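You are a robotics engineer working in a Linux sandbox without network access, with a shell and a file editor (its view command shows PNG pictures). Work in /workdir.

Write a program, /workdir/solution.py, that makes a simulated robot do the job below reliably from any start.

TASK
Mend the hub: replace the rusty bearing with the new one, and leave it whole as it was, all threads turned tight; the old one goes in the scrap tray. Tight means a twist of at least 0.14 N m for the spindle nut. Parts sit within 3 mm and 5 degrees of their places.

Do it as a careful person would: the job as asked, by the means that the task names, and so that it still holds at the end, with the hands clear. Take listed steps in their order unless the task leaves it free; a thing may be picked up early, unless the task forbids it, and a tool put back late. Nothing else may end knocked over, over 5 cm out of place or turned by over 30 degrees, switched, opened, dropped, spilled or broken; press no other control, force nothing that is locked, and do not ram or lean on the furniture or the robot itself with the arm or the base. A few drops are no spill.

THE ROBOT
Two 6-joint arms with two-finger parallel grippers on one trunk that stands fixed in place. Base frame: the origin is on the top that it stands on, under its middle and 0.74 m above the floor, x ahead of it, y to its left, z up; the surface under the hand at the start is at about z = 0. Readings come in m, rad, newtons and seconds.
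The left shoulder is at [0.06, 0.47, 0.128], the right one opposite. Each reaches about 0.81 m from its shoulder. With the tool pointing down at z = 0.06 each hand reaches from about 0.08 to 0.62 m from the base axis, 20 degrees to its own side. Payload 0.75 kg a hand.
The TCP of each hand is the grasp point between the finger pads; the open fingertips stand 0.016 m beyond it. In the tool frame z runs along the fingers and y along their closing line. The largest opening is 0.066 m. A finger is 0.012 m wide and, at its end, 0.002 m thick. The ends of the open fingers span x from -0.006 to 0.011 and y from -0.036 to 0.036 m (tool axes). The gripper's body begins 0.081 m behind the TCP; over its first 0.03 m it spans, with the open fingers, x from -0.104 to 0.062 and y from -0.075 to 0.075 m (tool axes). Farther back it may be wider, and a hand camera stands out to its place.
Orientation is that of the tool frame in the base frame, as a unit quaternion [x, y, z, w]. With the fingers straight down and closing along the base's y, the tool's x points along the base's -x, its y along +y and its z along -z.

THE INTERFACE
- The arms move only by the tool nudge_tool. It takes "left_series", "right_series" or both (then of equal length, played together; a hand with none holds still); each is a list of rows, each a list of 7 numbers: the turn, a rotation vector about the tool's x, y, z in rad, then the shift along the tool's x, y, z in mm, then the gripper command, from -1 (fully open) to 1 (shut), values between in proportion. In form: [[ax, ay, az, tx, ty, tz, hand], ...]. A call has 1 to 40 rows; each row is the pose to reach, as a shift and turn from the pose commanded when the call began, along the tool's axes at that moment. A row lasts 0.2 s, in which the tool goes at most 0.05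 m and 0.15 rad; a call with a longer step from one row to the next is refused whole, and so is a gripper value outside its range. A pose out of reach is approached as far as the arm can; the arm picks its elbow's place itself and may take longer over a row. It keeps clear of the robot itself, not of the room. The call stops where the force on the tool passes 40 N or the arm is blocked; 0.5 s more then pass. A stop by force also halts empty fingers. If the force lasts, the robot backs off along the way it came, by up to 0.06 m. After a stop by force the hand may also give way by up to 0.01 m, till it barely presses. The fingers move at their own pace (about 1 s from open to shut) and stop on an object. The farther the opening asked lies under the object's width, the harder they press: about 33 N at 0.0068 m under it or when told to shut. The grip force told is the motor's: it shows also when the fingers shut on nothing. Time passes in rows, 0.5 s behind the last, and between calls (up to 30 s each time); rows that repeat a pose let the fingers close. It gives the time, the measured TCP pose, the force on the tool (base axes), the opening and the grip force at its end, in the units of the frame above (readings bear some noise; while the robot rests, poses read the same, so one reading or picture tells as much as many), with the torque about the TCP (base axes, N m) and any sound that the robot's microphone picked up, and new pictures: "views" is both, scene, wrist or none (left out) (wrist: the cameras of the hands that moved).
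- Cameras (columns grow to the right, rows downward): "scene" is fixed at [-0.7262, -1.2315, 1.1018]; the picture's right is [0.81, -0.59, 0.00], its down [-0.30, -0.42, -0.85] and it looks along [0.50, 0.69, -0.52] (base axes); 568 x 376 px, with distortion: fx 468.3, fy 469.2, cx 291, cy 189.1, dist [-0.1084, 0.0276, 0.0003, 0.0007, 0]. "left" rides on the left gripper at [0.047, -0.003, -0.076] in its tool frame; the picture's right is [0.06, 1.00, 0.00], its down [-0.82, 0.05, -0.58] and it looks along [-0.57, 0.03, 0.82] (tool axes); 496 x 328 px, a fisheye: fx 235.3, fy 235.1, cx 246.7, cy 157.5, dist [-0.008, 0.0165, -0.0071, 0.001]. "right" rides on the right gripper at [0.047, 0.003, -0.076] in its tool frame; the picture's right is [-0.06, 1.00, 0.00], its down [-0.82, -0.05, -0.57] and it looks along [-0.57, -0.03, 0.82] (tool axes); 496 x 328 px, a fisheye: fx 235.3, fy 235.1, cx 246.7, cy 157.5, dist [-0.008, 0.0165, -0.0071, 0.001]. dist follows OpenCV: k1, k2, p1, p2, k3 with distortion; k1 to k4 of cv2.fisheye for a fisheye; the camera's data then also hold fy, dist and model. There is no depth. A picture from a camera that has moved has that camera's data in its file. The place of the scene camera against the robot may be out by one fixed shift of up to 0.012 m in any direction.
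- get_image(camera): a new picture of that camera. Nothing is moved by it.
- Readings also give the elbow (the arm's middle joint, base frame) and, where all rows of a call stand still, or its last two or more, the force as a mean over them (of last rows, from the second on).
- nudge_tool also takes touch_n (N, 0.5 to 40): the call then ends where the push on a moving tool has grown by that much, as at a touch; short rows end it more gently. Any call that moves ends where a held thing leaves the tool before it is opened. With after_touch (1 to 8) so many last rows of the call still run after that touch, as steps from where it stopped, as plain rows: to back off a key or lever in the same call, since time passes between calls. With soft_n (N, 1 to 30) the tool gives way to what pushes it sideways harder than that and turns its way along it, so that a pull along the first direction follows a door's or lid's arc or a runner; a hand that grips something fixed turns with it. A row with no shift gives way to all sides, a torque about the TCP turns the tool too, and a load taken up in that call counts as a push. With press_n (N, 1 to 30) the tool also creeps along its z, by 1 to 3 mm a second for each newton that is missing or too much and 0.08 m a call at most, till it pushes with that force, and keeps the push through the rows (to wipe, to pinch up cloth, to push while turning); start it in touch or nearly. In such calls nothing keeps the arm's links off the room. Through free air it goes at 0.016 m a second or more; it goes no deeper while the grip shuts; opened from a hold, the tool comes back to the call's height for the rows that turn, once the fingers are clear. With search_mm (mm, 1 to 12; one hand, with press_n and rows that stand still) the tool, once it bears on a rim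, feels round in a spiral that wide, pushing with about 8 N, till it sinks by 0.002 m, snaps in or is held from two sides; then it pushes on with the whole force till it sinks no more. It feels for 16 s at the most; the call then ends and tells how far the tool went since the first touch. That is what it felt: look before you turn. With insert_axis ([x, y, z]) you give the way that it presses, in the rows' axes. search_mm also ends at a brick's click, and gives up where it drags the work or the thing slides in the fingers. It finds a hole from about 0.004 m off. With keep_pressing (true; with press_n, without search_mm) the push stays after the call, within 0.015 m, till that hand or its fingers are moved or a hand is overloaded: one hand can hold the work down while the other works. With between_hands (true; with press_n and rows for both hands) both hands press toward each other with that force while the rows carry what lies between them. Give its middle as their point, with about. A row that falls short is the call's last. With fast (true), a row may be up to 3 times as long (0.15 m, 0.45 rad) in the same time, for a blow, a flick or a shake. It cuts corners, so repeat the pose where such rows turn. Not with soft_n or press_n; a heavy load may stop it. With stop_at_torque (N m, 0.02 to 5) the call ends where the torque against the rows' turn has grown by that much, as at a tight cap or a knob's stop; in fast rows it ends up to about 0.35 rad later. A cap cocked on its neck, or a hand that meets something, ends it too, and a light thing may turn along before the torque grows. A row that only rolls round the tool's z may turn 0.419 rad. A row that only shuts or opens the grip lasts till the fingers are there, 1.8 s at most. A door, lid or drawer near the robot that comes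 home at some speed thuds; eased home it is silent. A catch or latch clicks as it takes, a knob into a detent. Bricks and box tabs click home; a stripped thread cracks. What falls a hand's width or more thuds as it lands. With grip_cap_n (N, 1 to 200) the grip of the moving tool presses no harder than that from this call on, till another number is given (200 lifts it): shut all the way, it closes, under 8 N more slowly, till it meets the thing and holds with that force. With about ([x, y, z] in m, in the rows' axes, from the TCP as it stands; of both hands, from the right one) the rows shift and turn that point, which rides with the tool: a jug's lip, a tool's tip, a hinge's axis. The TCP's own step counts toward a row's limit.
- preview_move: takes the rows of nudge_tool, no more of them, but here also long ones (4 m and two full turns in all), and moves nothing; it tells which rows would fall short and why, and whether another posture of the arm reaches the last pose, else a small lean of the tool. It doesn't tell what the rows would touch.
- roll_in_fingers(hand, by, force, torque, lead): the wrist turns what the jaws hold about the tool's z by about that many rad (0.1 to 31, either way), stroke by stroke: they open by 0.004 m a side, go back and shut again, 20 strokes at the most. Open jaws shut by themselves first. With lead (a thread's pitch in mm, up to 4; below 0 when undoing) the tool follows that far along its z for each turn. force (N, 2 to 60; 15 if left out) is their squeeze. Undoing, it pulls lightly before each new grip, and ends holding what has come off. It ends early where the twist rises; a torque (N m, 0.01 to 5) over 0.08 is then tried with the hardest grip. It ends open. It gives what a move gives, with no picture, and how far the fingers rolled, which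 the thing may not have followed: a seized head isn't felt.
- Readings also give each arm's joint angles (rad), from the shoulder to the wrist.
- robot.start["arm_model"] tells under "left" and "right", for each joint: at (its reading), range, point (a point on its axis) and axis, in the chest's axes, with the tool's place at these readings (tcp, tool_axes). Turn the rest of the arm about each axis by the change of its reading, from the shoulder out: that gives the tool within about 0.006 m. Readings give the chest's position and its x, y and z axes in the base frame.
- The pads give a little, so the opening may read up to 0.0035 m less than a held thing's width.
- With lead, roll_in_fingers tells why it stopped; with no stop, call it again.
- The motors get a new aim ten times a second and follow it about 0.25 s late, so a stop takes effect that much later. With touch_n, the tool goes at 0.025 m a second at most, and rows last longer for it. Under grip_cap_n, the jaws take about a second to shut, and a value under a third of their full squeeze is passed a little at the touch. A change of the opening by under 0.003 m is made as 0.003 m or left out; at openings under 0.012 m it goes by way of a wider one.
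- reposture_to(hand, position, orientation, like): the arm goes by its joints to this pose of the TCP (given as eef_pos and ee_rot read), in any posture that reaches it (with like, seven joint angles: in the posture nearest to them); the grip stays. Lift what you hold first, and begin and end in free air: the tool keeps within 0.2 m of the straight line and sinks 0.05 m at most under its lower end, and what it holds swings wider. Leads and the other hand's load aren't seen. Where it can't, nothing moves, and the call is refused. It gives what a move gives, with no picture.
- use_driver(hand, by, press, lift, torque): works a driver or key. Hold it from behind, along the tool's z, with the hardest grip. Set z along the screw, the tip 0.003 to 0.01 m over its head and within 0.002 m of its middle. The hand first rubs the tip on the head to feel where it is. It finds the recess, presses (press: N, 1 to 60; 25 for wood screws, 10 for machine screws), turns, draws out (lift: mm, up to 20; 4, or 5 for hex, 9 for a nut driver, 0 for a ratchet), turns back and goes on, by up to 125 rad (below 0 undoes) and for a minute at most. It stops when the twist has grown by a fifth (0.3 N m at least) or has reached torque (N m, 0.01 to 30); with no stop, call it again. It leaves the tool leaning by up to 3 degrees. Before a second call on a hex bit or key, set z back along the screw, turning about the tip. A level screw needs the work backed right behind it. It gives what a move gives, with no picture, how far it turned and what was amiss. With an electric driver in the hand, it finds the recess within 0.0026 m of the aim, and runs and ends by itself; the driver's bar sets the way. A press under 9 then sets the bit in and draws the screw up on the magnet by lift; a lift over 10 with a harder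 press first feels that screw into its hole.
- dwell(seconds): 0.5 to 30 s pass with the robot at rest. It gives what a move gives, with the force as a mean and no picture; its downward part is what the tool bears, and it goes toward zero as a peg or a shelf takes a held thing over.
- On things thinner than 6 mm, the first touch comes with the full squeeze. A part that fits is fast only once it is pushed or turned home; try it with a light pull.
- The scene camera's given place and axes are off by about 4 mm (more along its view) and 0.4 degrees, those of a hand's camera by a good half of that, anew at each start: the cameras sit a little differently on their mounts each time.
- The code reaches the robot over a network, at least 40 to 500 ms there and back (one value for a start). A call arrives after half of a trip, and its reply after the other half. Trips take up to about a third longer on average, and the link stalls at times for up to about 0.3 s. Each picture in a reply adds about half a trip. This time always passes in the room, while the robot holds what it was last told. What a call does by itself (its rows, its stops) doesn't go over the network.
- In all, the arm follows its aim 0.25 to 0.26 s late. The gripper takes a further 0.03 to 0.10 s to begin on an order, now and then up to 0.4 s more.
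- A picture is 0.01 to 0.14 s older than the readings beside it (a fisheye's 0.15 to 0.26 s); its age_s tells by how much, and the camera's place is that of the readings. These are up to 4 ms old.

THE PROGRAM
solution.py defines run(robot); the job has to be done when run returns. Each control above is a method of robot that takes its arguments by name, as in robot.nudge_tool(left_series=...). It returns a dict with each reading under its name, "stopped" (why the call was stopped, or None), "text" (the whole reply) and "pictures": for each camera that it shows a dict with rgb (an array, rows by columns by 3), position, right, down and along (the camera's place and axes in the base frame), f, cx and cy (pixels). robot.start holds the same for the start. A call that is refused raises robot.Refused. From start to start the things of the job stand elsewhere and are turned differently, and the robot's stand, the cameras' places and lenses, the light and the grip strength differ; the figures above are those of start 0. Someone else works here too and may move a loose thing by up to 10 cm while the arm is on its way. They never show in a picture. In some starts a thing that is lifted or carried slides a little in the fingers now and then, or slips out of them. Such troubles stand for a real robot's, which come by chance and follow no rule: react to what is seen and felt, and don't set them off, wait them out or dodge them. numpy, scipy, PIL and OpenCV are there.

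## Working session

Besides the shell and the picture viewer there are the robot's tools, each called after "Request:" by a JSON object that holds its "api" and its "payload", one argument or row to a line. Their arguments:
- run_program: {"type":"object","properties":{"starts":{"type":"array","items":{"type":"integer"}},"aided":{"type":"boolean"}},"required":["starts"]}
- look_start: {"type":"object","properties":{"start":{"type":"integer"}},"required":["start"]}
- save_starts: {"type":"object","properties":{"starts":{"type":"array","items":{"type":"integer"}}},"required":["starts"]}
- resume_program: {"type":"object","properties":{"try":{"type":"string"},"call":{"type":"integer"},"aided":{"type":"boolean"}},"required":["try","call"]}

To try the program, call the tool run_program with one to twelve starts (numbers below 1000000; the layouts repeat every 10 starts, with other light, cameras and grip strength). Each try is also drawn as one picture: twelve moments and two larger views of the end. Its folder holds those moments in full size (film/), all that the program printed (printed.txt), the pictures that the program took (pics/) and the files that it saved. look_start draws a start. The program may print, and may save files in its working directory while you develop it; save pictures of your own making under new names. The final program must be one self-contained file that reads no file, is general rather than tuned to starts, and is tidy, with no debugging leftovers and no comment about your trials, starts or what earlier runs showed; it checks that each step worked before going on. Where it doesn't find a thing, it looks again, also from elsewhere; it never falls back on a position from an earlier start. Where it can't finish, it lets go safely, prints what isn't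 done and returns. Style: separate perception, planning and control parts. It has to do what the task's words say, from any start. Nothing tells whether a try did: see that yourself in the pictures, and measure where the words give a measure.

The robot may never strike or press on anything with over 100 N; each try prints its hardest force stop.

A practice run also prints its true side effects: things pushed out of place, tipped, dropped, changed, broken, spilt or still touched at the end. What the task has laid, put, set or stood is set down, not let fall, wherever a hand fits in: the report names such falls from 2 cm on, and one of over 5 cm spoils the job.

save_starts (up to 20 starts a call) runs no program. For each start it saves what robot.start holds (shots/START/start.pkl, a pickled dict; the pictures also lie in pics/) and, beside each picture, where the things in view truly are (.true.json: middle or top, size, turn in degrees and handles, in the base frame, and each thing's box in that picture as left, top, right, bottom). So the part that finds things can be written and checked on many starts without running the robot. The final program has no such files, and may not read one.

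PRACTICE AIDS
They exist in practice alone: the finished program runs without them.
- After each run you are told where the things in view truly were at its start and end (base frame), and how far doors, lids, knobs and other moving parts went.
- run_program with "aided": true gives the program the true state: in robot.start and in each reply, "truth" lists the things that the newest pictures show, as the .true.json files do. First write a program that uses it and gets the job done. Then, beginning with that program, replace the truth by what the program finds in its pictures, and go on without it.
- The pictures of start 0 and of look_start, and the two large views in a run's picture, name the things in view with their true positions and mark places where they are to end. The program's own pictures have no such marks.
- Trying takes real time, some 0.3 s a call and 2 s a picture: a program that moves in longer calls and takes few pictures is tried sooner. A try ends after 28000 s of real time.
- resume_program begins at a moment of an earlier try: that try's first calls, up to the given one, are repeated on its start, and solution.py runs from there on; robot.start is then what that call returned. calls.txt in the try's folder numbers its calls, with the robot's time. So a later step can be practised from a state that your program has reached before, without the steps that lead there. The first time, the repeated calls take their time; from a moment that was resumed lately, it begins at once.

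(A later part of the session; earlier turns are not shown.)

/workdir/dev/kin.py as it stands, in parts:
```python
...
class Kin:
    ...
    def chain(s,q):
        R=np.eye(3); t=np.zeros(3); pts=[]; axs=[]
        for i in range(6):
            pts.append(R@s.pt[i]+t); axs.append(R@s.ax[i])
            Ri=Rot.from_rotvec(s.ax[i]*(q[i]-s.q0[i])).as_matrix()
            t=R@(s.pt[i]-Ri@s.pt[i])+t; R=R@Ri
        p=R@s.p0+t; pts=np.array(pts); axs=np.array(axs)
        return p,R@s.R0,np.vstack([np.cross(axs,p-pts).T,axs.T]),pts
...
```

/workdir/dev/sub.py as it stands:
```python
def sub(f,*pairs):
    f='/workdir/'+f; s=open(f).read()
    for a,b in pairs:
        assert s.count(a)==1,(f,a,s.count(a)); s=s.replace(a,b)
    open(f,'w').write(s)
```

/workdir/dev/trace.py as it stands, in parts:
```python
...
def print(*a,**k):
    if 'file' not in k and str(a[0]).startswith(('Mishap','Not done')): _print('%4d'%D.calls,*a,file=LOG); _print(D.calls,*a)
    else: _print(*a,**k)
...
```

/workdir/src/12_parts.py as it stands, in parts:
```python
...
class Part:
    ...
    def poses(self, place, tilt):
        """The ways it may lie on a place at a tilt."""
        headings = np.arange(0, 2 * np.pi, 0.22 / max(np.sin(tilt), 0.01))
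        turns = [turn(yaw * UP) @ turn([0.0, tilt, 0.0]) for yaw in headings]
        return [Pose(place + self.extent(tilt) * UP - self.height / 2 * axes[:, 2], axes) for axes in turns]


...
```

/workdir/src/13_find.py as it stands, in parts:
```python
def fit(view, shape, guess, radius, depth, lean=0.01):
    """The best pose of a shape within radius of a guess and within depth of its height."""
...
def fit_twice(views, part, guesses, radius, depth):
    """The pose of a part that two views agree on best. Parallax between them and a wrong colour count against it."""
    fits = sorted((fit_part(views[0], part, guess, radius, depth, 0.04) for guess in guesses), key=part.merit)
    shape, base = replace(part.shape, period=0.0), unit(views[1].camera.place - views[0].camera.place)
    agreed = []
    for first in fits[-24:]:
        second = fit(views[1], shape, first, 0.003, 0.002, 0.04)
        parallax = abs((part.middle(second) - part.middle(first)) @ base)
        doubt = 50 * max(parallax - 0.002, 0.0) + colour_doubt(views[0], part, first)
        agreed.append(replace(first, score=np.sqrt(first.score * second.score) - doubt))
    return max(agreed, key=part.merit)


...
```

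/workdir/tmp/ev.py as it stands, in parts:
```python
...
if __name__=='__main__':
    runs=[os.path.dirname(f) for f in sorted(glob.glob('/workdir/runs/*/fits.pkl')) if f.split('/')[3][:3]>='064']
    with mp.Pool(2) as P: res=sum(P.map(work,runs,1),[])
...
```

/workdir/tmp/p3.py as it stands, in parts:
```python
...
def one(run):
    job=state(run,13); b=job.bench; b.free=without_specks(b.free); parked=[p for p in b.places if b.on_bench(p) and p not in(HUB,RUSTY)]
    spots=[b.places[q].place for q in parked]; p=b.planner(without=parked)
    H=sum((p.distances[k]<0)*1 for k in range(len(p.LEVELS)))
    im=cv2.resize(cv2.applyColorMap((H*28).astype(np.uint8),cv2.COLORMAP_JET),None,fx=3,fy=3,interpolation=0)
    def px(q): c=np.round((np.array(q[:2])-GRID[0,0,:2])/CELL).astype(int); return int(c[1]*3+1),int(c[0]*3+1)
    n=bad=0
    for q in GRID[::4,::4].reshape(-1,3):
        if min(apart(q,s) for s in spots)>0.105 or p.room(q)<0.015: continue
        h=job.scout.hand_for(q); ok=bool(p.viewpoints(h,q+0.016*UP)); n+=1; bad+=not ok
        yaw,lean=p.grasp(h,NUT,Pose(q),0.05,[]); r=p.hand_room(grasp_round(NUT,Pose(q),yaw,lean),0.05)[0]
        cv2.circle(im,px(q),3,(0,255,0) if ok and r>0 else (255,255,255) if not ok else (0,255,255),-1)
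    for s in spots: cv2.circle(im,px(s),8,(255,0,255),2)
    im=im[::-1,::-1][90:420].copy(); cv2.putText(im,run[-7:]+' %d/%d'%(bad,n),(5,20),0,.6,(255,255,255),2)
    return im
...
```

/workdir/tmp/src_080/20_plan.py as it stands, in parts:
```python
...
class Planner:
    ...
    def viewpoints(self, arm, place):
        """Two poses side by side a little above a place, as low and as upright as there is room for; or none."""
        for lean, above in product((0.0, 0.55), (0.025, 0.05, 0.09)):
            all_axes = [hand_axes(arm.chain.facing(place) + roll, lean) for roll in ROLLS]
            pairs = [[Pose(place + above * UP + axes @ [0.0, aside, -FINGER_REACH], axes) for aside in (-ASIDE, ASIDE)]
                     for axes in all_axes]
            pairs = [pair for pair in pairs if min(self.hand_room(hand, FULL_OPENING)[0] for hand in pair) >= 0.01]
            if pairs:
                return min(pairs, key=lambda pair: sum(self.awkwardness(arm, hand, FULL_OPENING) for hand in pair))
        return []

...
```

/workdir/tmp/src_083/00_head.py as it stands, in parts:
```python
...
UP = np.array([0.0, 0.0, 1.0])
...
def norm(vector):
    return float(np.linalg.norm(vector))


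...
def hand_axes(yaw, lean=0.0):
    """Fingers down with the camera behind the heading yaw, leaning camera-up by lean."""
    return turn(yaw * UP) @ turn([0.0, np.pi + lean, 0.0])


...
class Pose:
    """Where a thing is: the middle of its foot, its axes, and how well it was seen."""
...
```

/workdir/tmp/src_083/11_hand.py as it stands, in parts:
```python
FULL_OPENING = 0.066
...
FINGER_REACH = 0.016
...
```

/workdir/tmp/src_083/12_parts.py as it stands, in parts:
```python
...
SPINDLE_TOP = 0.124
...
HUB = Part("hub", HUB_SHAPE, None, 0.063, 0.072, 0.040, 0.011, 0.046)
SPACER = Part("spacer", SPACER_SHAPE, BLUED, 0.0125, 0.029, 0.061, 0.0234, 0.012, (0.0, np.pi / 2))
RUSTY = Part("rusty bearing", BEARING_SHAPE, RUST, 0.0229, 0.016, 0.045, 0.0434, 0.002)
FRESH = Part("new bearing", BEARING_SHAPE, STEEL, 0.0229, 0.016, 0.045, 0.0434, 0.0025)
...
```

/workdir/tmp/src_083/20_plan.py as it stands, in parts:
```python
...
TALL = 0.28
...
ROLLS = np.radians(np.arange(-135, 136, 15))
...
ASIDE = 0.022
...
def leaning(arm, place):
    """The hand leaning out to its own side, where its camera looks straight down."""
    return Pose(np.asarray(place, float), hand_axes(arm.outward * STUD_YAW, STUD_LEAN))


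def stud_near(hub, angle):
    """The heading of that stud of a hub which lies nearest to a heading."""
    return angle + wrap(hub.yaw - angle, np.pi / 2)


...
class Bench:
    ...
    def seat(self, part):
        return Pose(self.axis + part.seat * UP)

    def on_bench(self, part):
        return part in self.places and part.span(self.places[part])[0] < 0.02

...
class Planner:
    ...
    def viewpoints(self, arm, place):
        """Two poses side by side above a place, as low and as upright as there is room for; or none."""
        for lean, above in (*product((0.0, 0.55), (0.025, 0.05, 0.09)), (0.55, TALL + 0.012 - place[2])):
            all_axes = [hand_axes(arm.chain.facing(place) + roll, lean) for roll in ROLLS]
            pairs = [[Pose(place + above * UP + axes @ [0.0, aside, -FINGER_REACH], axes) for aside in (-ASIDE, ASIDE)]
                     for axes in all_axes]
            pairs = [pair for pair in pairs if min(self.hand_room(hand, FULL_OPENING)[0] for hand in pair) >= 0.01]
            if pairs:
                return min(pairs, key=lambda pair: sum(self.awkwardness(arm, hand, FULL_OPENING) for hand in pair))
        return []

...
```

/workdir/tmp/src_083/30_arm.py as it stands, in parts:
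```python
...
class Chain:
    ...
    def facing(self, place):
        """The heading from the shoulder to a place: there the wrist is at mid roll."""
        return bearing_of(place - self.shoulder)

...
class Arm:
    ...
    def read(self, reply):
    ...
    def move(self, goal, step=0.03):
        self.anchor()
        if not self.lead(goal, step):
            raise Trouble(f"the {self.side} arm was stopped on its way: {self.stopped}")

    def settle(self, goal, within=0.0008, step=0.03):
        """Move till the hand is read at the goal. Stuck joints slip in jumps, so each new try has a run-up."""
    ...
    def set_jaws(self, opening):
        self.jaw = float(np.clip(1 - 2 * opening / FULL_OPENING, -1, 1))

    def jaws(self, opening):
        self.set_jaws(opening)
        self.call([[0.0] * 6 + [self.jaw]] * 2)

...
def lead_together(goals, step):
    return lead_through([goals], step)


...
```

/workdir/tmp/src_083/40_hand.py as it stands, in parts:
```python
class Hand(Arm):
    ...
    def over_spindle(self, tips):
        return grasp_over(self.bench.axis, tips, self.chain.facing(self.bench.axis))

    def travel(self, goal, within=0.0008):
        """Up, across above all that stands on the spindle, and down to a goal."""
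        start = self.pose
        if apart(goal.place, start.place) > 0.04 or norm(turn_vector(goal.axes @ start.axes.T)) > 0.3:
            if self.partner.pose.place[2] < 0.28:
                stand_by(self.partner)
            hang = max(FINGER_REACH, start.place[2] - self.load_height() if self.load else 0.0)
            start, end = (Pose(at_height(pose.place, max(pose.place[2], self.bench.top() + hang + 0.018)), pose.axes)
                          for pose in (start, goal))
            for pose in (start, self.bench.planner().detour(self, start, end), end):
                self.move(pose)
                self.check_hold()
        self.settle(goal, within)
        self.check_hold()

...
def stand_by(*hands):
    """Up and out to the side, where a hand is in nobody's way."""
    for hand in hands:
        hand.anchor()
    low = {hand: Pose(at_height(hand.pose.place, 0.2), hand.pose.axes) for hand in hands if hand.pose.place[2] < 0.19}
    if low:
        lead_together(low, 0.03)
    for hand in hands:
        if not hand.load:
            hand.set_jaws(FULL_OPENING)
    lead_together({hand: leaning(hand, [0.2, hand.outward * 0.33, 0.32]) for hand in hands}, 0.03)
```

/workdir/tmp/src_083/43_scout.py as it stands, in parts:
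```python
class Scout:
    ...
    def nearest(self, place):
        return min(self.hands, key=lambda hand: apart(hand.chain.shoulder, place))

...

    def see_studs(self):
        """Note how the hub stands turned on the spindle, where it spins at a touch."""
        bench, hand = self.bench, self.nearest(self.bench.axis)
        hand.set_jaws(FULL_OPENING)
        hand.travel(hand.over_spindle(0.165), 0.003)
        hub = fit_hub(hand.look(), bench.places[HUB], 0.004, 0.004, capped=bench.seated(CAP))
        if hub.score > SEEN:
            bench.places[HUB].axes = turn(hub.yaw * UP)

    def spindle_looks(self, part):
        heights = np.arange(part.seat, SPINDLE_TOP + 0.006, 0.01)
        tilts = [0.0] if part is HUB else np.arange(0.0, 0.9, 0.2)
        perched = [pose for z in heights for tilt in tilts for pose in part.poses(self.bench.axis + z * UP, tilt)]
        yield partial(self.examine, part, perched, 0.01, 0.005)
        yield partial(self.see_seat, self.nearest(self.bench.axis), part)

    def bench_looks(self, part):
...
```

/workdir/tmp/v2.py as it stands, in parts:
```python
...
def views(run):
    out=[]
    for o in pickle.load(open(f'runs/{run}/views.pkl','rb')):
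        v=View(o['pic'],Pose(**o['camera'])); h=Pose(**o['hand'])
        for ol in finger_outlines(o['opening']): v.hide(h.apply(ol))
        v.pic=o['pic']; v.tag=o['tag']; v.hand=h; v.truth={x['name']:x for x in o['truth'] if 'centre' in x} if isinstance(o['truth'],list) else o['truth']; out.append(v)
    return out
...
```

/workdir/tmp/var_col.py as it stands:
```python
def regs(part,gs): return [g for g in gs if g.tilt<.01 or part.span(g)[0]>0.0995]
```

```bash
cd /workdir; python3 - <<'E'
import sys; sys.path.insert(0,'dev')
from sub import sub
sub('src/13_find.py',("second = fit(views[1], shape, first, 0.003, 0.002, 0.04)","second = fit(views[1], shape, first, 0.006, 0.002, 0.04)"))
sub('src/20_plan.py',
("for lean, above in (*product((0.0, 0.55), (0.025, 0.05, 0.09)), (0.55, TALL + 0.012 - place[2])):","for lean, above in product((0.0, 0.55), (0.025, 0.05, 0.09)):"),
('''def stud_near(hub, angle):''','''def out_of_the_way(arm):
    return leaning(arm, [0.2, arm.outward * 0.33, 0.32])


def stud_near(hub, angle):'''))
sub('src/40_hand.py',
("            if self.partner.pose.place[2] < 0.28:\n","            if norm(self.partner.pose.place - out_of_the_way(self.partner).place) > 0.03:\n"),
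("lead_together({hand: leaning(hand, [0.2, hand.outward * 0.33, 0.32]) for hand in hands}, 0.03)","lead_together({hand: out_of_the_way(hand) for hand in hands}, 0.03)"))
sub('src/43_scout.py',
('''    def see_studs(self):''','''    def feel_seat(self, hand, part):
        """Close the fingers where an inner part belongs: to a camera, the bare spindle looks much like it."""
        hand.set_jaws(FULL_OPENING)
        hand.travel(hand.over_spindle(SPINDLE_TOP + 0.02), 0.002)
        hand.settle(hand.over_spindle(part.seat + part.grip + 0.004), 0.002, 0.01)
        hand.jaws(0.0)
        felt = hand.opening > 0.89 * part.width
        hand.jaws(FULL_OPENING)
        hand.move(hand.over_spindle(SPINDLE_TOP + 0.02), 0.01)
        return replace(self.bench.seat(part), score=0.5 * felt)

    def see_studs(self):'''),
('''        heights = np.arange(part.seat, SPINDLE_TOP + 0.006, 0.01)
        tilts = [0.0] if part is HUB else np.arange(0.0, 0.9, 0.2)
        perched = [pose for z in heights for tilt in tilts for pose in part.poses(self.bench.axis + z * UP, tilt)]
        yield partial(self.examine, part, perched, 0.01, 0.005)
        yield partial(self.see_seat, self.nearest(self.bench.axis), part)
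''','''        """A part can hang on the spindle at any height, but askew only near the tip."""
        inner = part in (RUSTY, FRESH, SPACER) and self.bench.on_bench(HUB)
        perched = [pose for z in np.arange(part.seat + 0.01 * inner, SPINDLE_TOP + 0.006, 0.01)
                   for tilt in (np.arange(0.0, 0.9, 0.2) if z > 0.099 and part is not HUB else [0.0])
                   for pose in part.poses(self.bench.axis + z * UP, tilt)]
        yield partial(self.examine, part, perched, 0.01, 0.005)
        yield partial(self.feel_seat if inner else self.see_seat, self.nearest(self.bench.axis), part)
'''))
E
cp tmp/var_col.py tmp/var_wide.py; sed -i "s/if f.split('\/')\[3\]\[:3\]>='064'/if f.split('\/')[3][:3] in ('067','071','080','083')/" tmp/ev.py; python3 tmp/p3.py | tail -3; timeout 560 python3 tmp/ev.py wide spacer bearing nut
```

```text
new bearing bench | hit 63 59 57 57 56 51 50 10 | miss 57 56 | none 16 14 11 7 6 6 3 1
new bearing spindle | hit 42 | miss  | none 36 31
nut bench | hit  | miss  | none 29L 29L 28L 26L 20L 17L 14L 11L
nut spindle | hit 63 63 61 59 | miss  | none -4
outer bearing bench | hit  | miss  | none 15 14 5 0 -3 -4 -5 -5
outer bearing spindle | hit 52 51 50 49 49 48 48 47 | miss 45 34 | none 
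rusty bearing spindle | hit 47 43 43 | miss  | none 
spacer bench | hit 75L 70 65 62L 62L 55L 54L 54L | miss 63 | none 36L 36L 34L 34L 32L 30L 30L 27L
spacer spindle | hit 35 33 | miss 32 26 25 24 23 21 21 | none 18 6
```

View /workdir/tmp/m.png

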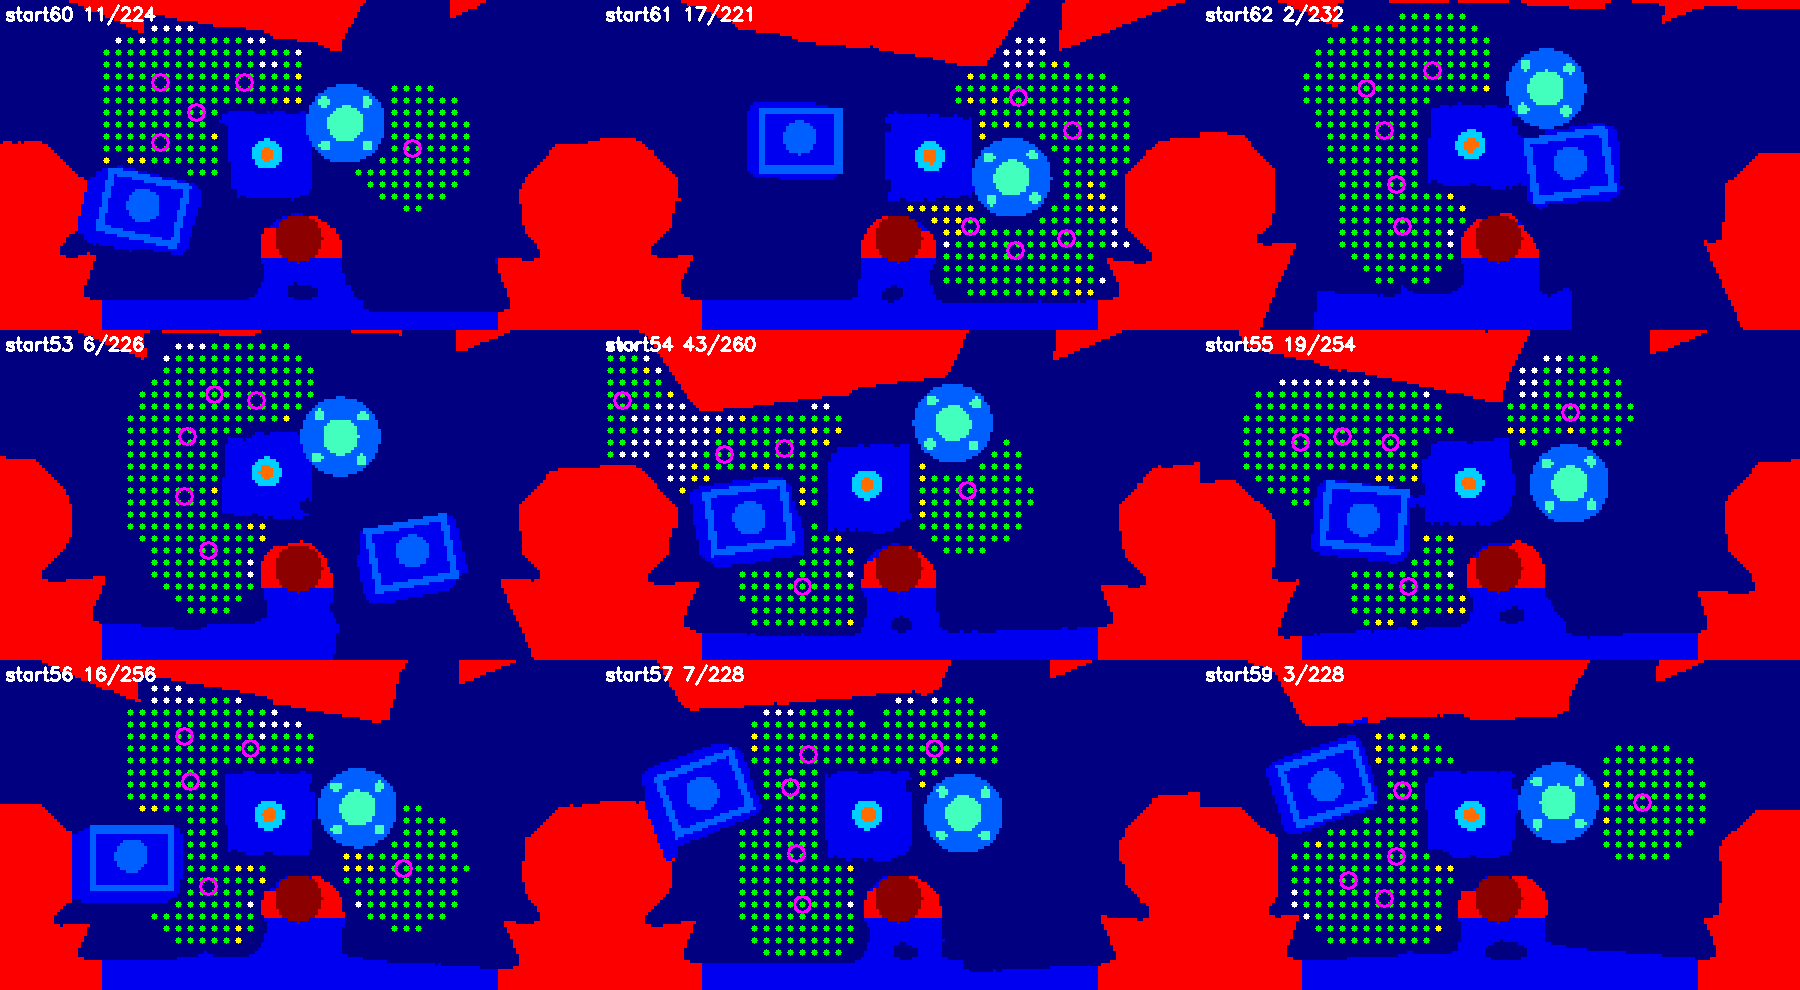

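```bash
cd /workdir; python3 - <<'E'
import sys; sys.path.insert(0,'dev')
from sub import sub
sub('src/20_plan.py',
('''        """Two poses side by side above a place, as low and as upright as there is room for; or none."""
        for lean, above in product((0.0, 0.55), (0.025, 0.05, 0.09)):
            all_axes = [hand_axes(arm.chain.facing(place) + roll, lean) for roll in ROLLS]
            pairs = [[Pose(place + above * UP + axes @ [0.0, aside, -FINGER_REACH], axes) for aside in (-ASIDE, ASIDE)]
                     for axes in all_axes]
''','''        """Two poses side by side above a place, as low, as near and as upright as there is room for; or none."""
        for (back, lean), above in product(((0.0, 0.0), (0.0, 0.55), (0.04, 0.0), (0.08, 0.0)), (0.025, 0.05, 0.09)):
            all_axes = [hand_axes(arm.chain.facing(place) + roll, lean) for roll in ROLLS]
            pairs = [[Pose(place + above * UP + axes @ [back, aside, -FINGER_REACH], axes) for aside in (-ASIDE, ASIDE)]
                     for axes in all_axes]
'''))
E
python3 tmp/p3.py | tail -3; python3 dev/build.py resume 083_start63 11
```

```text
['=== step 11 after call 295 take off the spacer\n']
built 2410 lines
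undefined [] unused [] [] long []
```

View /workdir/tmp/m.png

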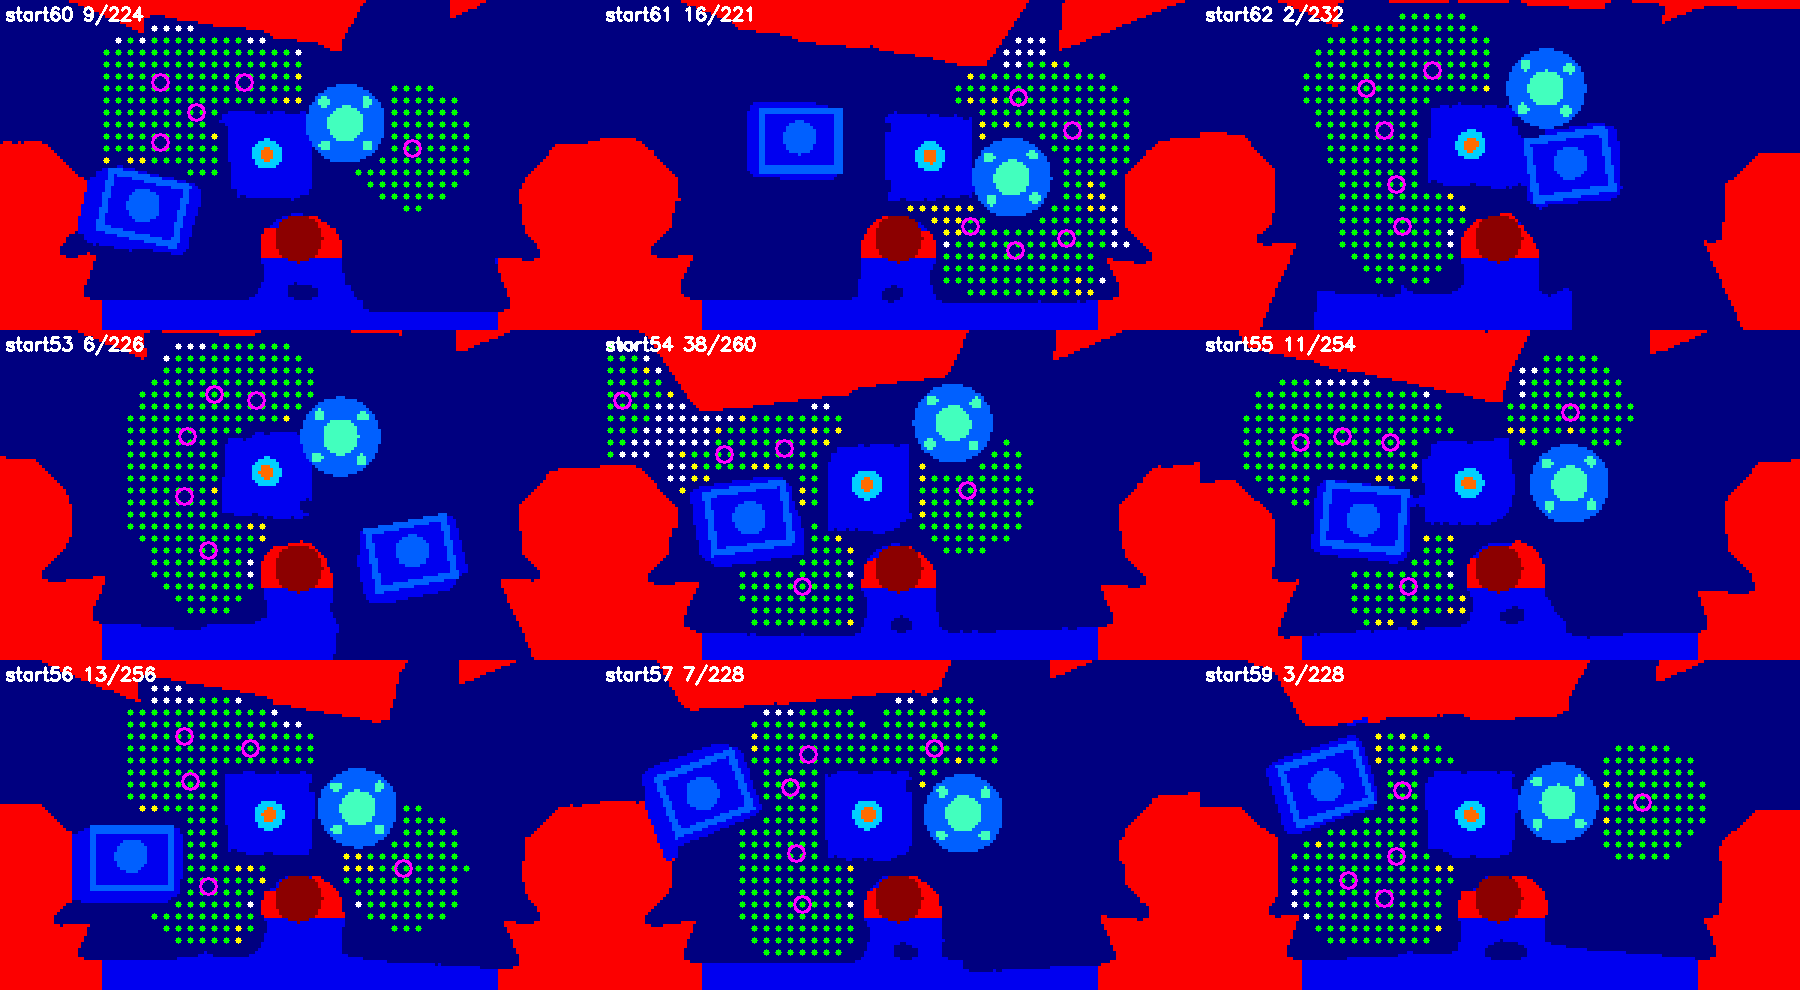

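```bash
cd /workdir; grep -n "putText" tmp/p3.py | cut -c1-260; python3 - <<'E'
import sys; sys.path.insert(0,'dev')
from sub import sub
sub('src/20_plan.py',("((0.0, 0.0), (0.0, 0.55), (0.04, 0.0), (0.08, 0.0))","((0.0, 0.0), (0.0, 0.55), (0.06, 0.3), (0.12, 0.0))"))
E
python3 - <<'E'
s=open('/workdir/tmp/p3.py').read()
s=s.replace("cv2.putText(","(lambda *a:(print(a[1],end='; '),cv2.putText(*a)))(")
open('/workdir/tmp/p4.py','w').write(s)
E
python3 tmp/p4.py | tail -2
```

```text
16:    im=im[::-1,::-1][90:420].copy(); cv2.putText(im,run[-7:]+' %d/%d'%(bad,n),(5,20),0,.6,(255,255,255),2)
start60 0/224; start61 3/221; start56 0/256; start57 0/228; start62 0/232; start53 0/226; start54 9/260; start55 0/254; start59 0/228; 
```

```bash
cd /workdir; python3 dev/build.py resume 083_start63 11
```

```text
['=== step 11 after call 295 take off the spacer\n']
built 2410 lines
undefined [] unused [] [] long []
```

Request:
{"api": "resume_program", "payload": {
  "try": "083_start63",
  "call": 295,
  "aided": true
}}

```text
start 63: the program ran to its end; ended at 1460 s after 497 calls; force stops 1, the hardest at 49 N; side effects: none; picture: runs/084_start63/film.png
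truly, at the start (base frame, m): new bearing middle [0.212, 0.185, 0.008], turned 31.0 degrees; four-stud hub middle [0.16, 0.05, 0.076], turned 90.0 degrees; red grease cap middle [0.16, 0.05, 0.125], turned 90.0 degrees; scrap tray middle [0.024, -0.187, 0.014], turned 101.0 degrees
truly, at the end (base frame, m): four-stud hub middle [0.161, 0.05, 0.076], turned 89.0 degrees; red grease cap middle [0.161, 0.05, 0.125], turned 106.0 degrees; rusty bearing middle [0.026, -0.189, 0.012], turned 108.0 degrees; scrap tray top [0.024, -0.186, 0.004], turned 101.0 degrees; scrap tray middle [0.024, -0.186, 0.014], turned 101.0 degrees
308 Mishap: the left arm was stopped on its way: stopped in row 8 (left hand): the force on the tool passed its limit at 49 N (the readings are from after the stop); the commanded pose is now the measured one.
557 Mishap: the washer is not where it was.
=== finished 792
```

```bash
cd /workdir; python3 dev/build.py resume 083_start68 11
```

```text
['=== step 11 after call 349 take off the spacer\n']
built 2410 lines
undefined [] unused [] [] long []
```

Request:
{"api": "resume_program", "payload": {
  "try": "083_start68",
  "call": 349,
  "aided": true
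}}

```text
start 68: the program ran to its end; ended at 1739 s after 513 calls; force stops 0; side effects: none; picture: runs/085_start68/film.png
truly, at the start (base frame, m): new bearing middle [0.133, -0.157, 0.008], turned -139.0 degrees; four-stud hub middle [0.14, 0.05, 0.076], turned -90.0 degrees; red grease cap middle [0.14, 0.05, 0.125], turned -90.0 degrees; scrap tray top [0.139, 0.296, 0.004], turned -63.0 degrees; hub leaflet middle [0.398, 0.047, 0.133], turned -101.0 degrees; scrap tray middle [0.139, 0.296, 0.014], turned -63.0 degrees
truly, at the end (base frame, m): four-stud hub middle [0.141, 0.051, 0.076], turned -91.0 degrees; red grease cap middle [0.141, 0.051, 0.125], turned 178.0 degrees; rusty bearing middle [0.141, 0.298, 0.012], turned -78.0 degrees; scrap tray top [0.136, 0.295, 0.004], turned -63.0 degrees; scrap tray middle [0.136, 0.295, 0.014], turned -63.0 degrees; hub leaflet middle [0.398, 0.047, 0.133], turned -101.0 degrees
365 Mishap: the left arm was stopped on its way: stopped in row 7 (left hand): the held thing left the tool; the commanded pose is now the measured one.
498 Mishap: the spacer is not where it was.
=== finished 862
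```

```bash
cd /workdir; grep -v "settle n\|> examine\|~ fit pic.*) $\|   \.\. " runs/084_start63/trace.txt | sed -n '/ 308 Mishap/,/=== step 12/p' | cut -c1-150 | head -24; echo; grep "W bearing spacer\|fit_twice\|Mishap\|=== step 1[2-5]" runs/085_start68/trace.txt | cut -c1-170 | head -24
```

```text
 308 Mishap: the left arm was stopped on its way: stopped in row 8 (left hand): the force on the tool passed its limit at 49 N (the readings are from 
 308  > recover spacer
 310   . jaws n1  l [161.4  50.3 135.8] off[ 0.1 -0.3 -0.1] F[-0. -3.  2.] Tz0.00 w0.0234
 312   > locate spacer
 322     ~ fit_twice pic 322 P([158.3  51.2  71. ] tilt 0.1 yaw 0 s0.30) aring spacer d[-1.7  1.2 10. ] t0 y95.0
 322    < examine P([158.3  51.2  71. ] tilt 0.1 yaw 0 s0.30)
 322    > feel_seat left spacer
 328     . jaws n1  l [160.7  51.8  91.8] off[-0.3  1.  -1.2] F[-2.  7.  1.] Tz0.00 w0.0234
 329     . jaws n1  l [160.9  51.9  90.7] off[-0.1  1.1 -2.3] F[ 1. -5.  4.] Tz-0.04 w0.0659
 330    < feel_seat P([160.4  53.3  61. ] tilt 0.0 yaw 0 s0.50)
 330  > stow spacer
 330   > take spacer
 330    > reach_seat spacer
 336    < reach_seat P([160.4  53.3  61. ] tilt 0.0 yaw 0 s0.00)
 337    . jaws n1  l [161.2  51.5  85.9] off[ 0.2  0.7 -1.6] F[0. 4. 3.] Tz0.02 w0.0234
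 337    > draw_up
 342     > gauge
 343      W bearing spacer [0.16, 0.051, 0.149] tilt 0 yaw 94.0 was [0.16, 0.05, 0.075] 95.0
 343      ~ fit_held pic 343 P([160.8  53.3 134.3] tilt 0.8 yaw -0 s0.71) aring spacer d[ 0.8  2.3 -0.7] t0 y94.0
 343   > park
 343    > set_down [280.0, 60.0, 0.0]
 353     . lower n6 True l [282.   57.7  24.5] off[ 1.7 -0.9  4.9] F[ 1. -3. 13.] Tz-0.02 w0.0234
 353     > let_go
 355      . jaws n1  l [282.3  58.3  25.1] off[0.3 0.6 0.6] F[-4.  7. -3.] Tz0.00 w0.0392

 365 Mishap: the left arm was stopped on its way: stopped in row 7 (left hand): the held thing left the tool; the commanded pose is now the measured one.
 372     W bearing spacer [0.292, 0.092, 0.014] tilt 180 yaw -133.0 was [0.14, 0.05, 0.149] -91.0
 388     ~ fit_twice pic 388 P([289.1  74.8  -4.7] tilt 0.3 yaw -0 s0.68) aring spacer d[ -2.9 -17.2  -4.7] t180 y-133.0
=== step 12 after call 388 scrap the rusty bearing
=== step 13 after call 419 fit the new bearing
=== step 14 after call 466 fit the spacer
 479       W bearing spacer [0.291, 0.092, 0.031] tilt 180 yaw -132.0 was [0.292, 0.092, 0.014] -133.0
 498      W bearing spacer [-0.053, 0.269, 0.014] tilt 180 yaw 1.0 was [0.291, 0.092, 0.031] -132.0
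 498 Mishap: the spacer is not where it was.
 508     ~ fit_twice pic 508 P([ 49.  220.2   5.7] tilt 89.8 yaw -16 s0.08) 
 528     ~ fit_twice pic 528 P([-65.6 263.6  -7.3] tilt 2.6 yaw 0 s0.74) aring spacer d[-12.6  -5.4  -7.3] t180 y1.0
 541       W bearing spacer [-0.052, 0.271, 0.033] tilt 180 yaw 1.0 was [-0.053, 0.269, 0.014] 1.0
 546      W bearing spacer [0.141, 0.05, 0.149] tilt 179 yaw -19.0 was [-0.052, 0.271, 0.033] 1.0
=== step 15 after call 580 put back the hub
```

```bash
cd /workdir; cat dev/sab.py | cut -c1-230
```

```text
# ===== deliberate drops, to practise the recoveries (development only) =====
def sab_key(robot): return '%.3f'%robot.start['left_eef_pos'][1]+'%.3f'%robot.start['right_eef_pos'][2]
def arm_sabotage(cfg,robot):
    """cfg: mean = rows between drops of small parts; hub = [(nth carry, row, side)]; first = rows to the first drop"""
    if not cfg: return
    globals()['TRIES']=cfg.get('tries',4)
    rng=np.random.default_rng(int(robot.start['pictures']['scene']['rgb'].sum())%100000+cfg.get('seed',0))
    st=dict(air=False,left=cfg.get('first',int(rng.integers(1,2*cfg.get('mean',10**6)))),calm=False,hubrows=None,n=0)
    def flag(owner,name,before=None,after=None):
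        f=getattr(owner,name)
        def g(self,*a,**k):
            if before: before(self)
            r=f(self,*a,**k)
            if after: after(self)
            return r
        setattr(owner,name,g)
    flag(Hand,'draw_up',after=lambda h: st.update(air=h.load.part.name in cfg.get('parts',NAMES)))
    flag(Arm,'lower',before=lambda h: st.update(air=False))
    flag(Job,'recover',before=lambda j: st.update(calm=True))
    flag(Job,'attempt',after=lambda j: st.update(calm=False))
    def hub_on(c):
        st['n']+=1; st['hubrows']=None
        for nth,row,side in cfg.get('hub',[]):
            if nth==st['n']: st['hubrows']=[row,side]
    flag(HubCarrier,'lift',after=hub_on)
    inner=send
    def drop(rows,arm,k,what):
        for a in rows: rows[a]=[list(r) for r in rows[a][:k+2]]
        for r in rows[arm][k:]: r[6]=float(np.clip(1-2*(arm.opening+0.02)/FULL_OPENING,-1,1))
        inner(rows)
        for a in rows: a.anchor()
        inner({arm:[[0.0]*6+[rows[arm][-1][6]]]*4}); inner({arm:[[0.0]*6+[1.0]]*2})
        t=[t for t in D.spy.get_image(camera='scene').get('truth',[]) if t['name']==NAMES[what] and 'centre' in t]
        both('   SAB',D.calls,what,arm.side,'hand',mm(arm.pose.place-D.job.bench.axis),'->',*[(mm(np.subtract(x['centre'],D.job.bench.axis)).round().tolist(),x['tilt']) for x in t])
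        arm.stopped='SAB'
        return False
    def sent(rows,**o):
        n=len(next(iter(rows.values())))
        if st['hubrows'] and len(rows)==2 and len(D.job.carrier.holding())==2:
            k,side=st['hubrows']
            if k<n: st['hubrows']=None; return drop(dict(rows),D.job.hands[side],k,'hub')
            st['hubrows'][0]-=n
        for arm in rows:
            if arm.load and st['air'] and not st['calm'] and not o and len(rows)==1 and arm.jaw>0:
                if st['left']<n:
                    k=st['left']; st['left']=int(rng.integers(1,2*cfg['mean'])); st['air']=False
                    return drop(dict(rows),arm,k,arm.load.part.name)
                st['left']-=n
        return inner(rows,**o)
    globals()['send']=sent
```

```bash
cd /workdir; SAB="{'*':dict(mean=130,tries=5,seed=3)}" python3 dev/build.py dev
```

```text
built 2410 lines
undefined [] unused [] [] long []
```

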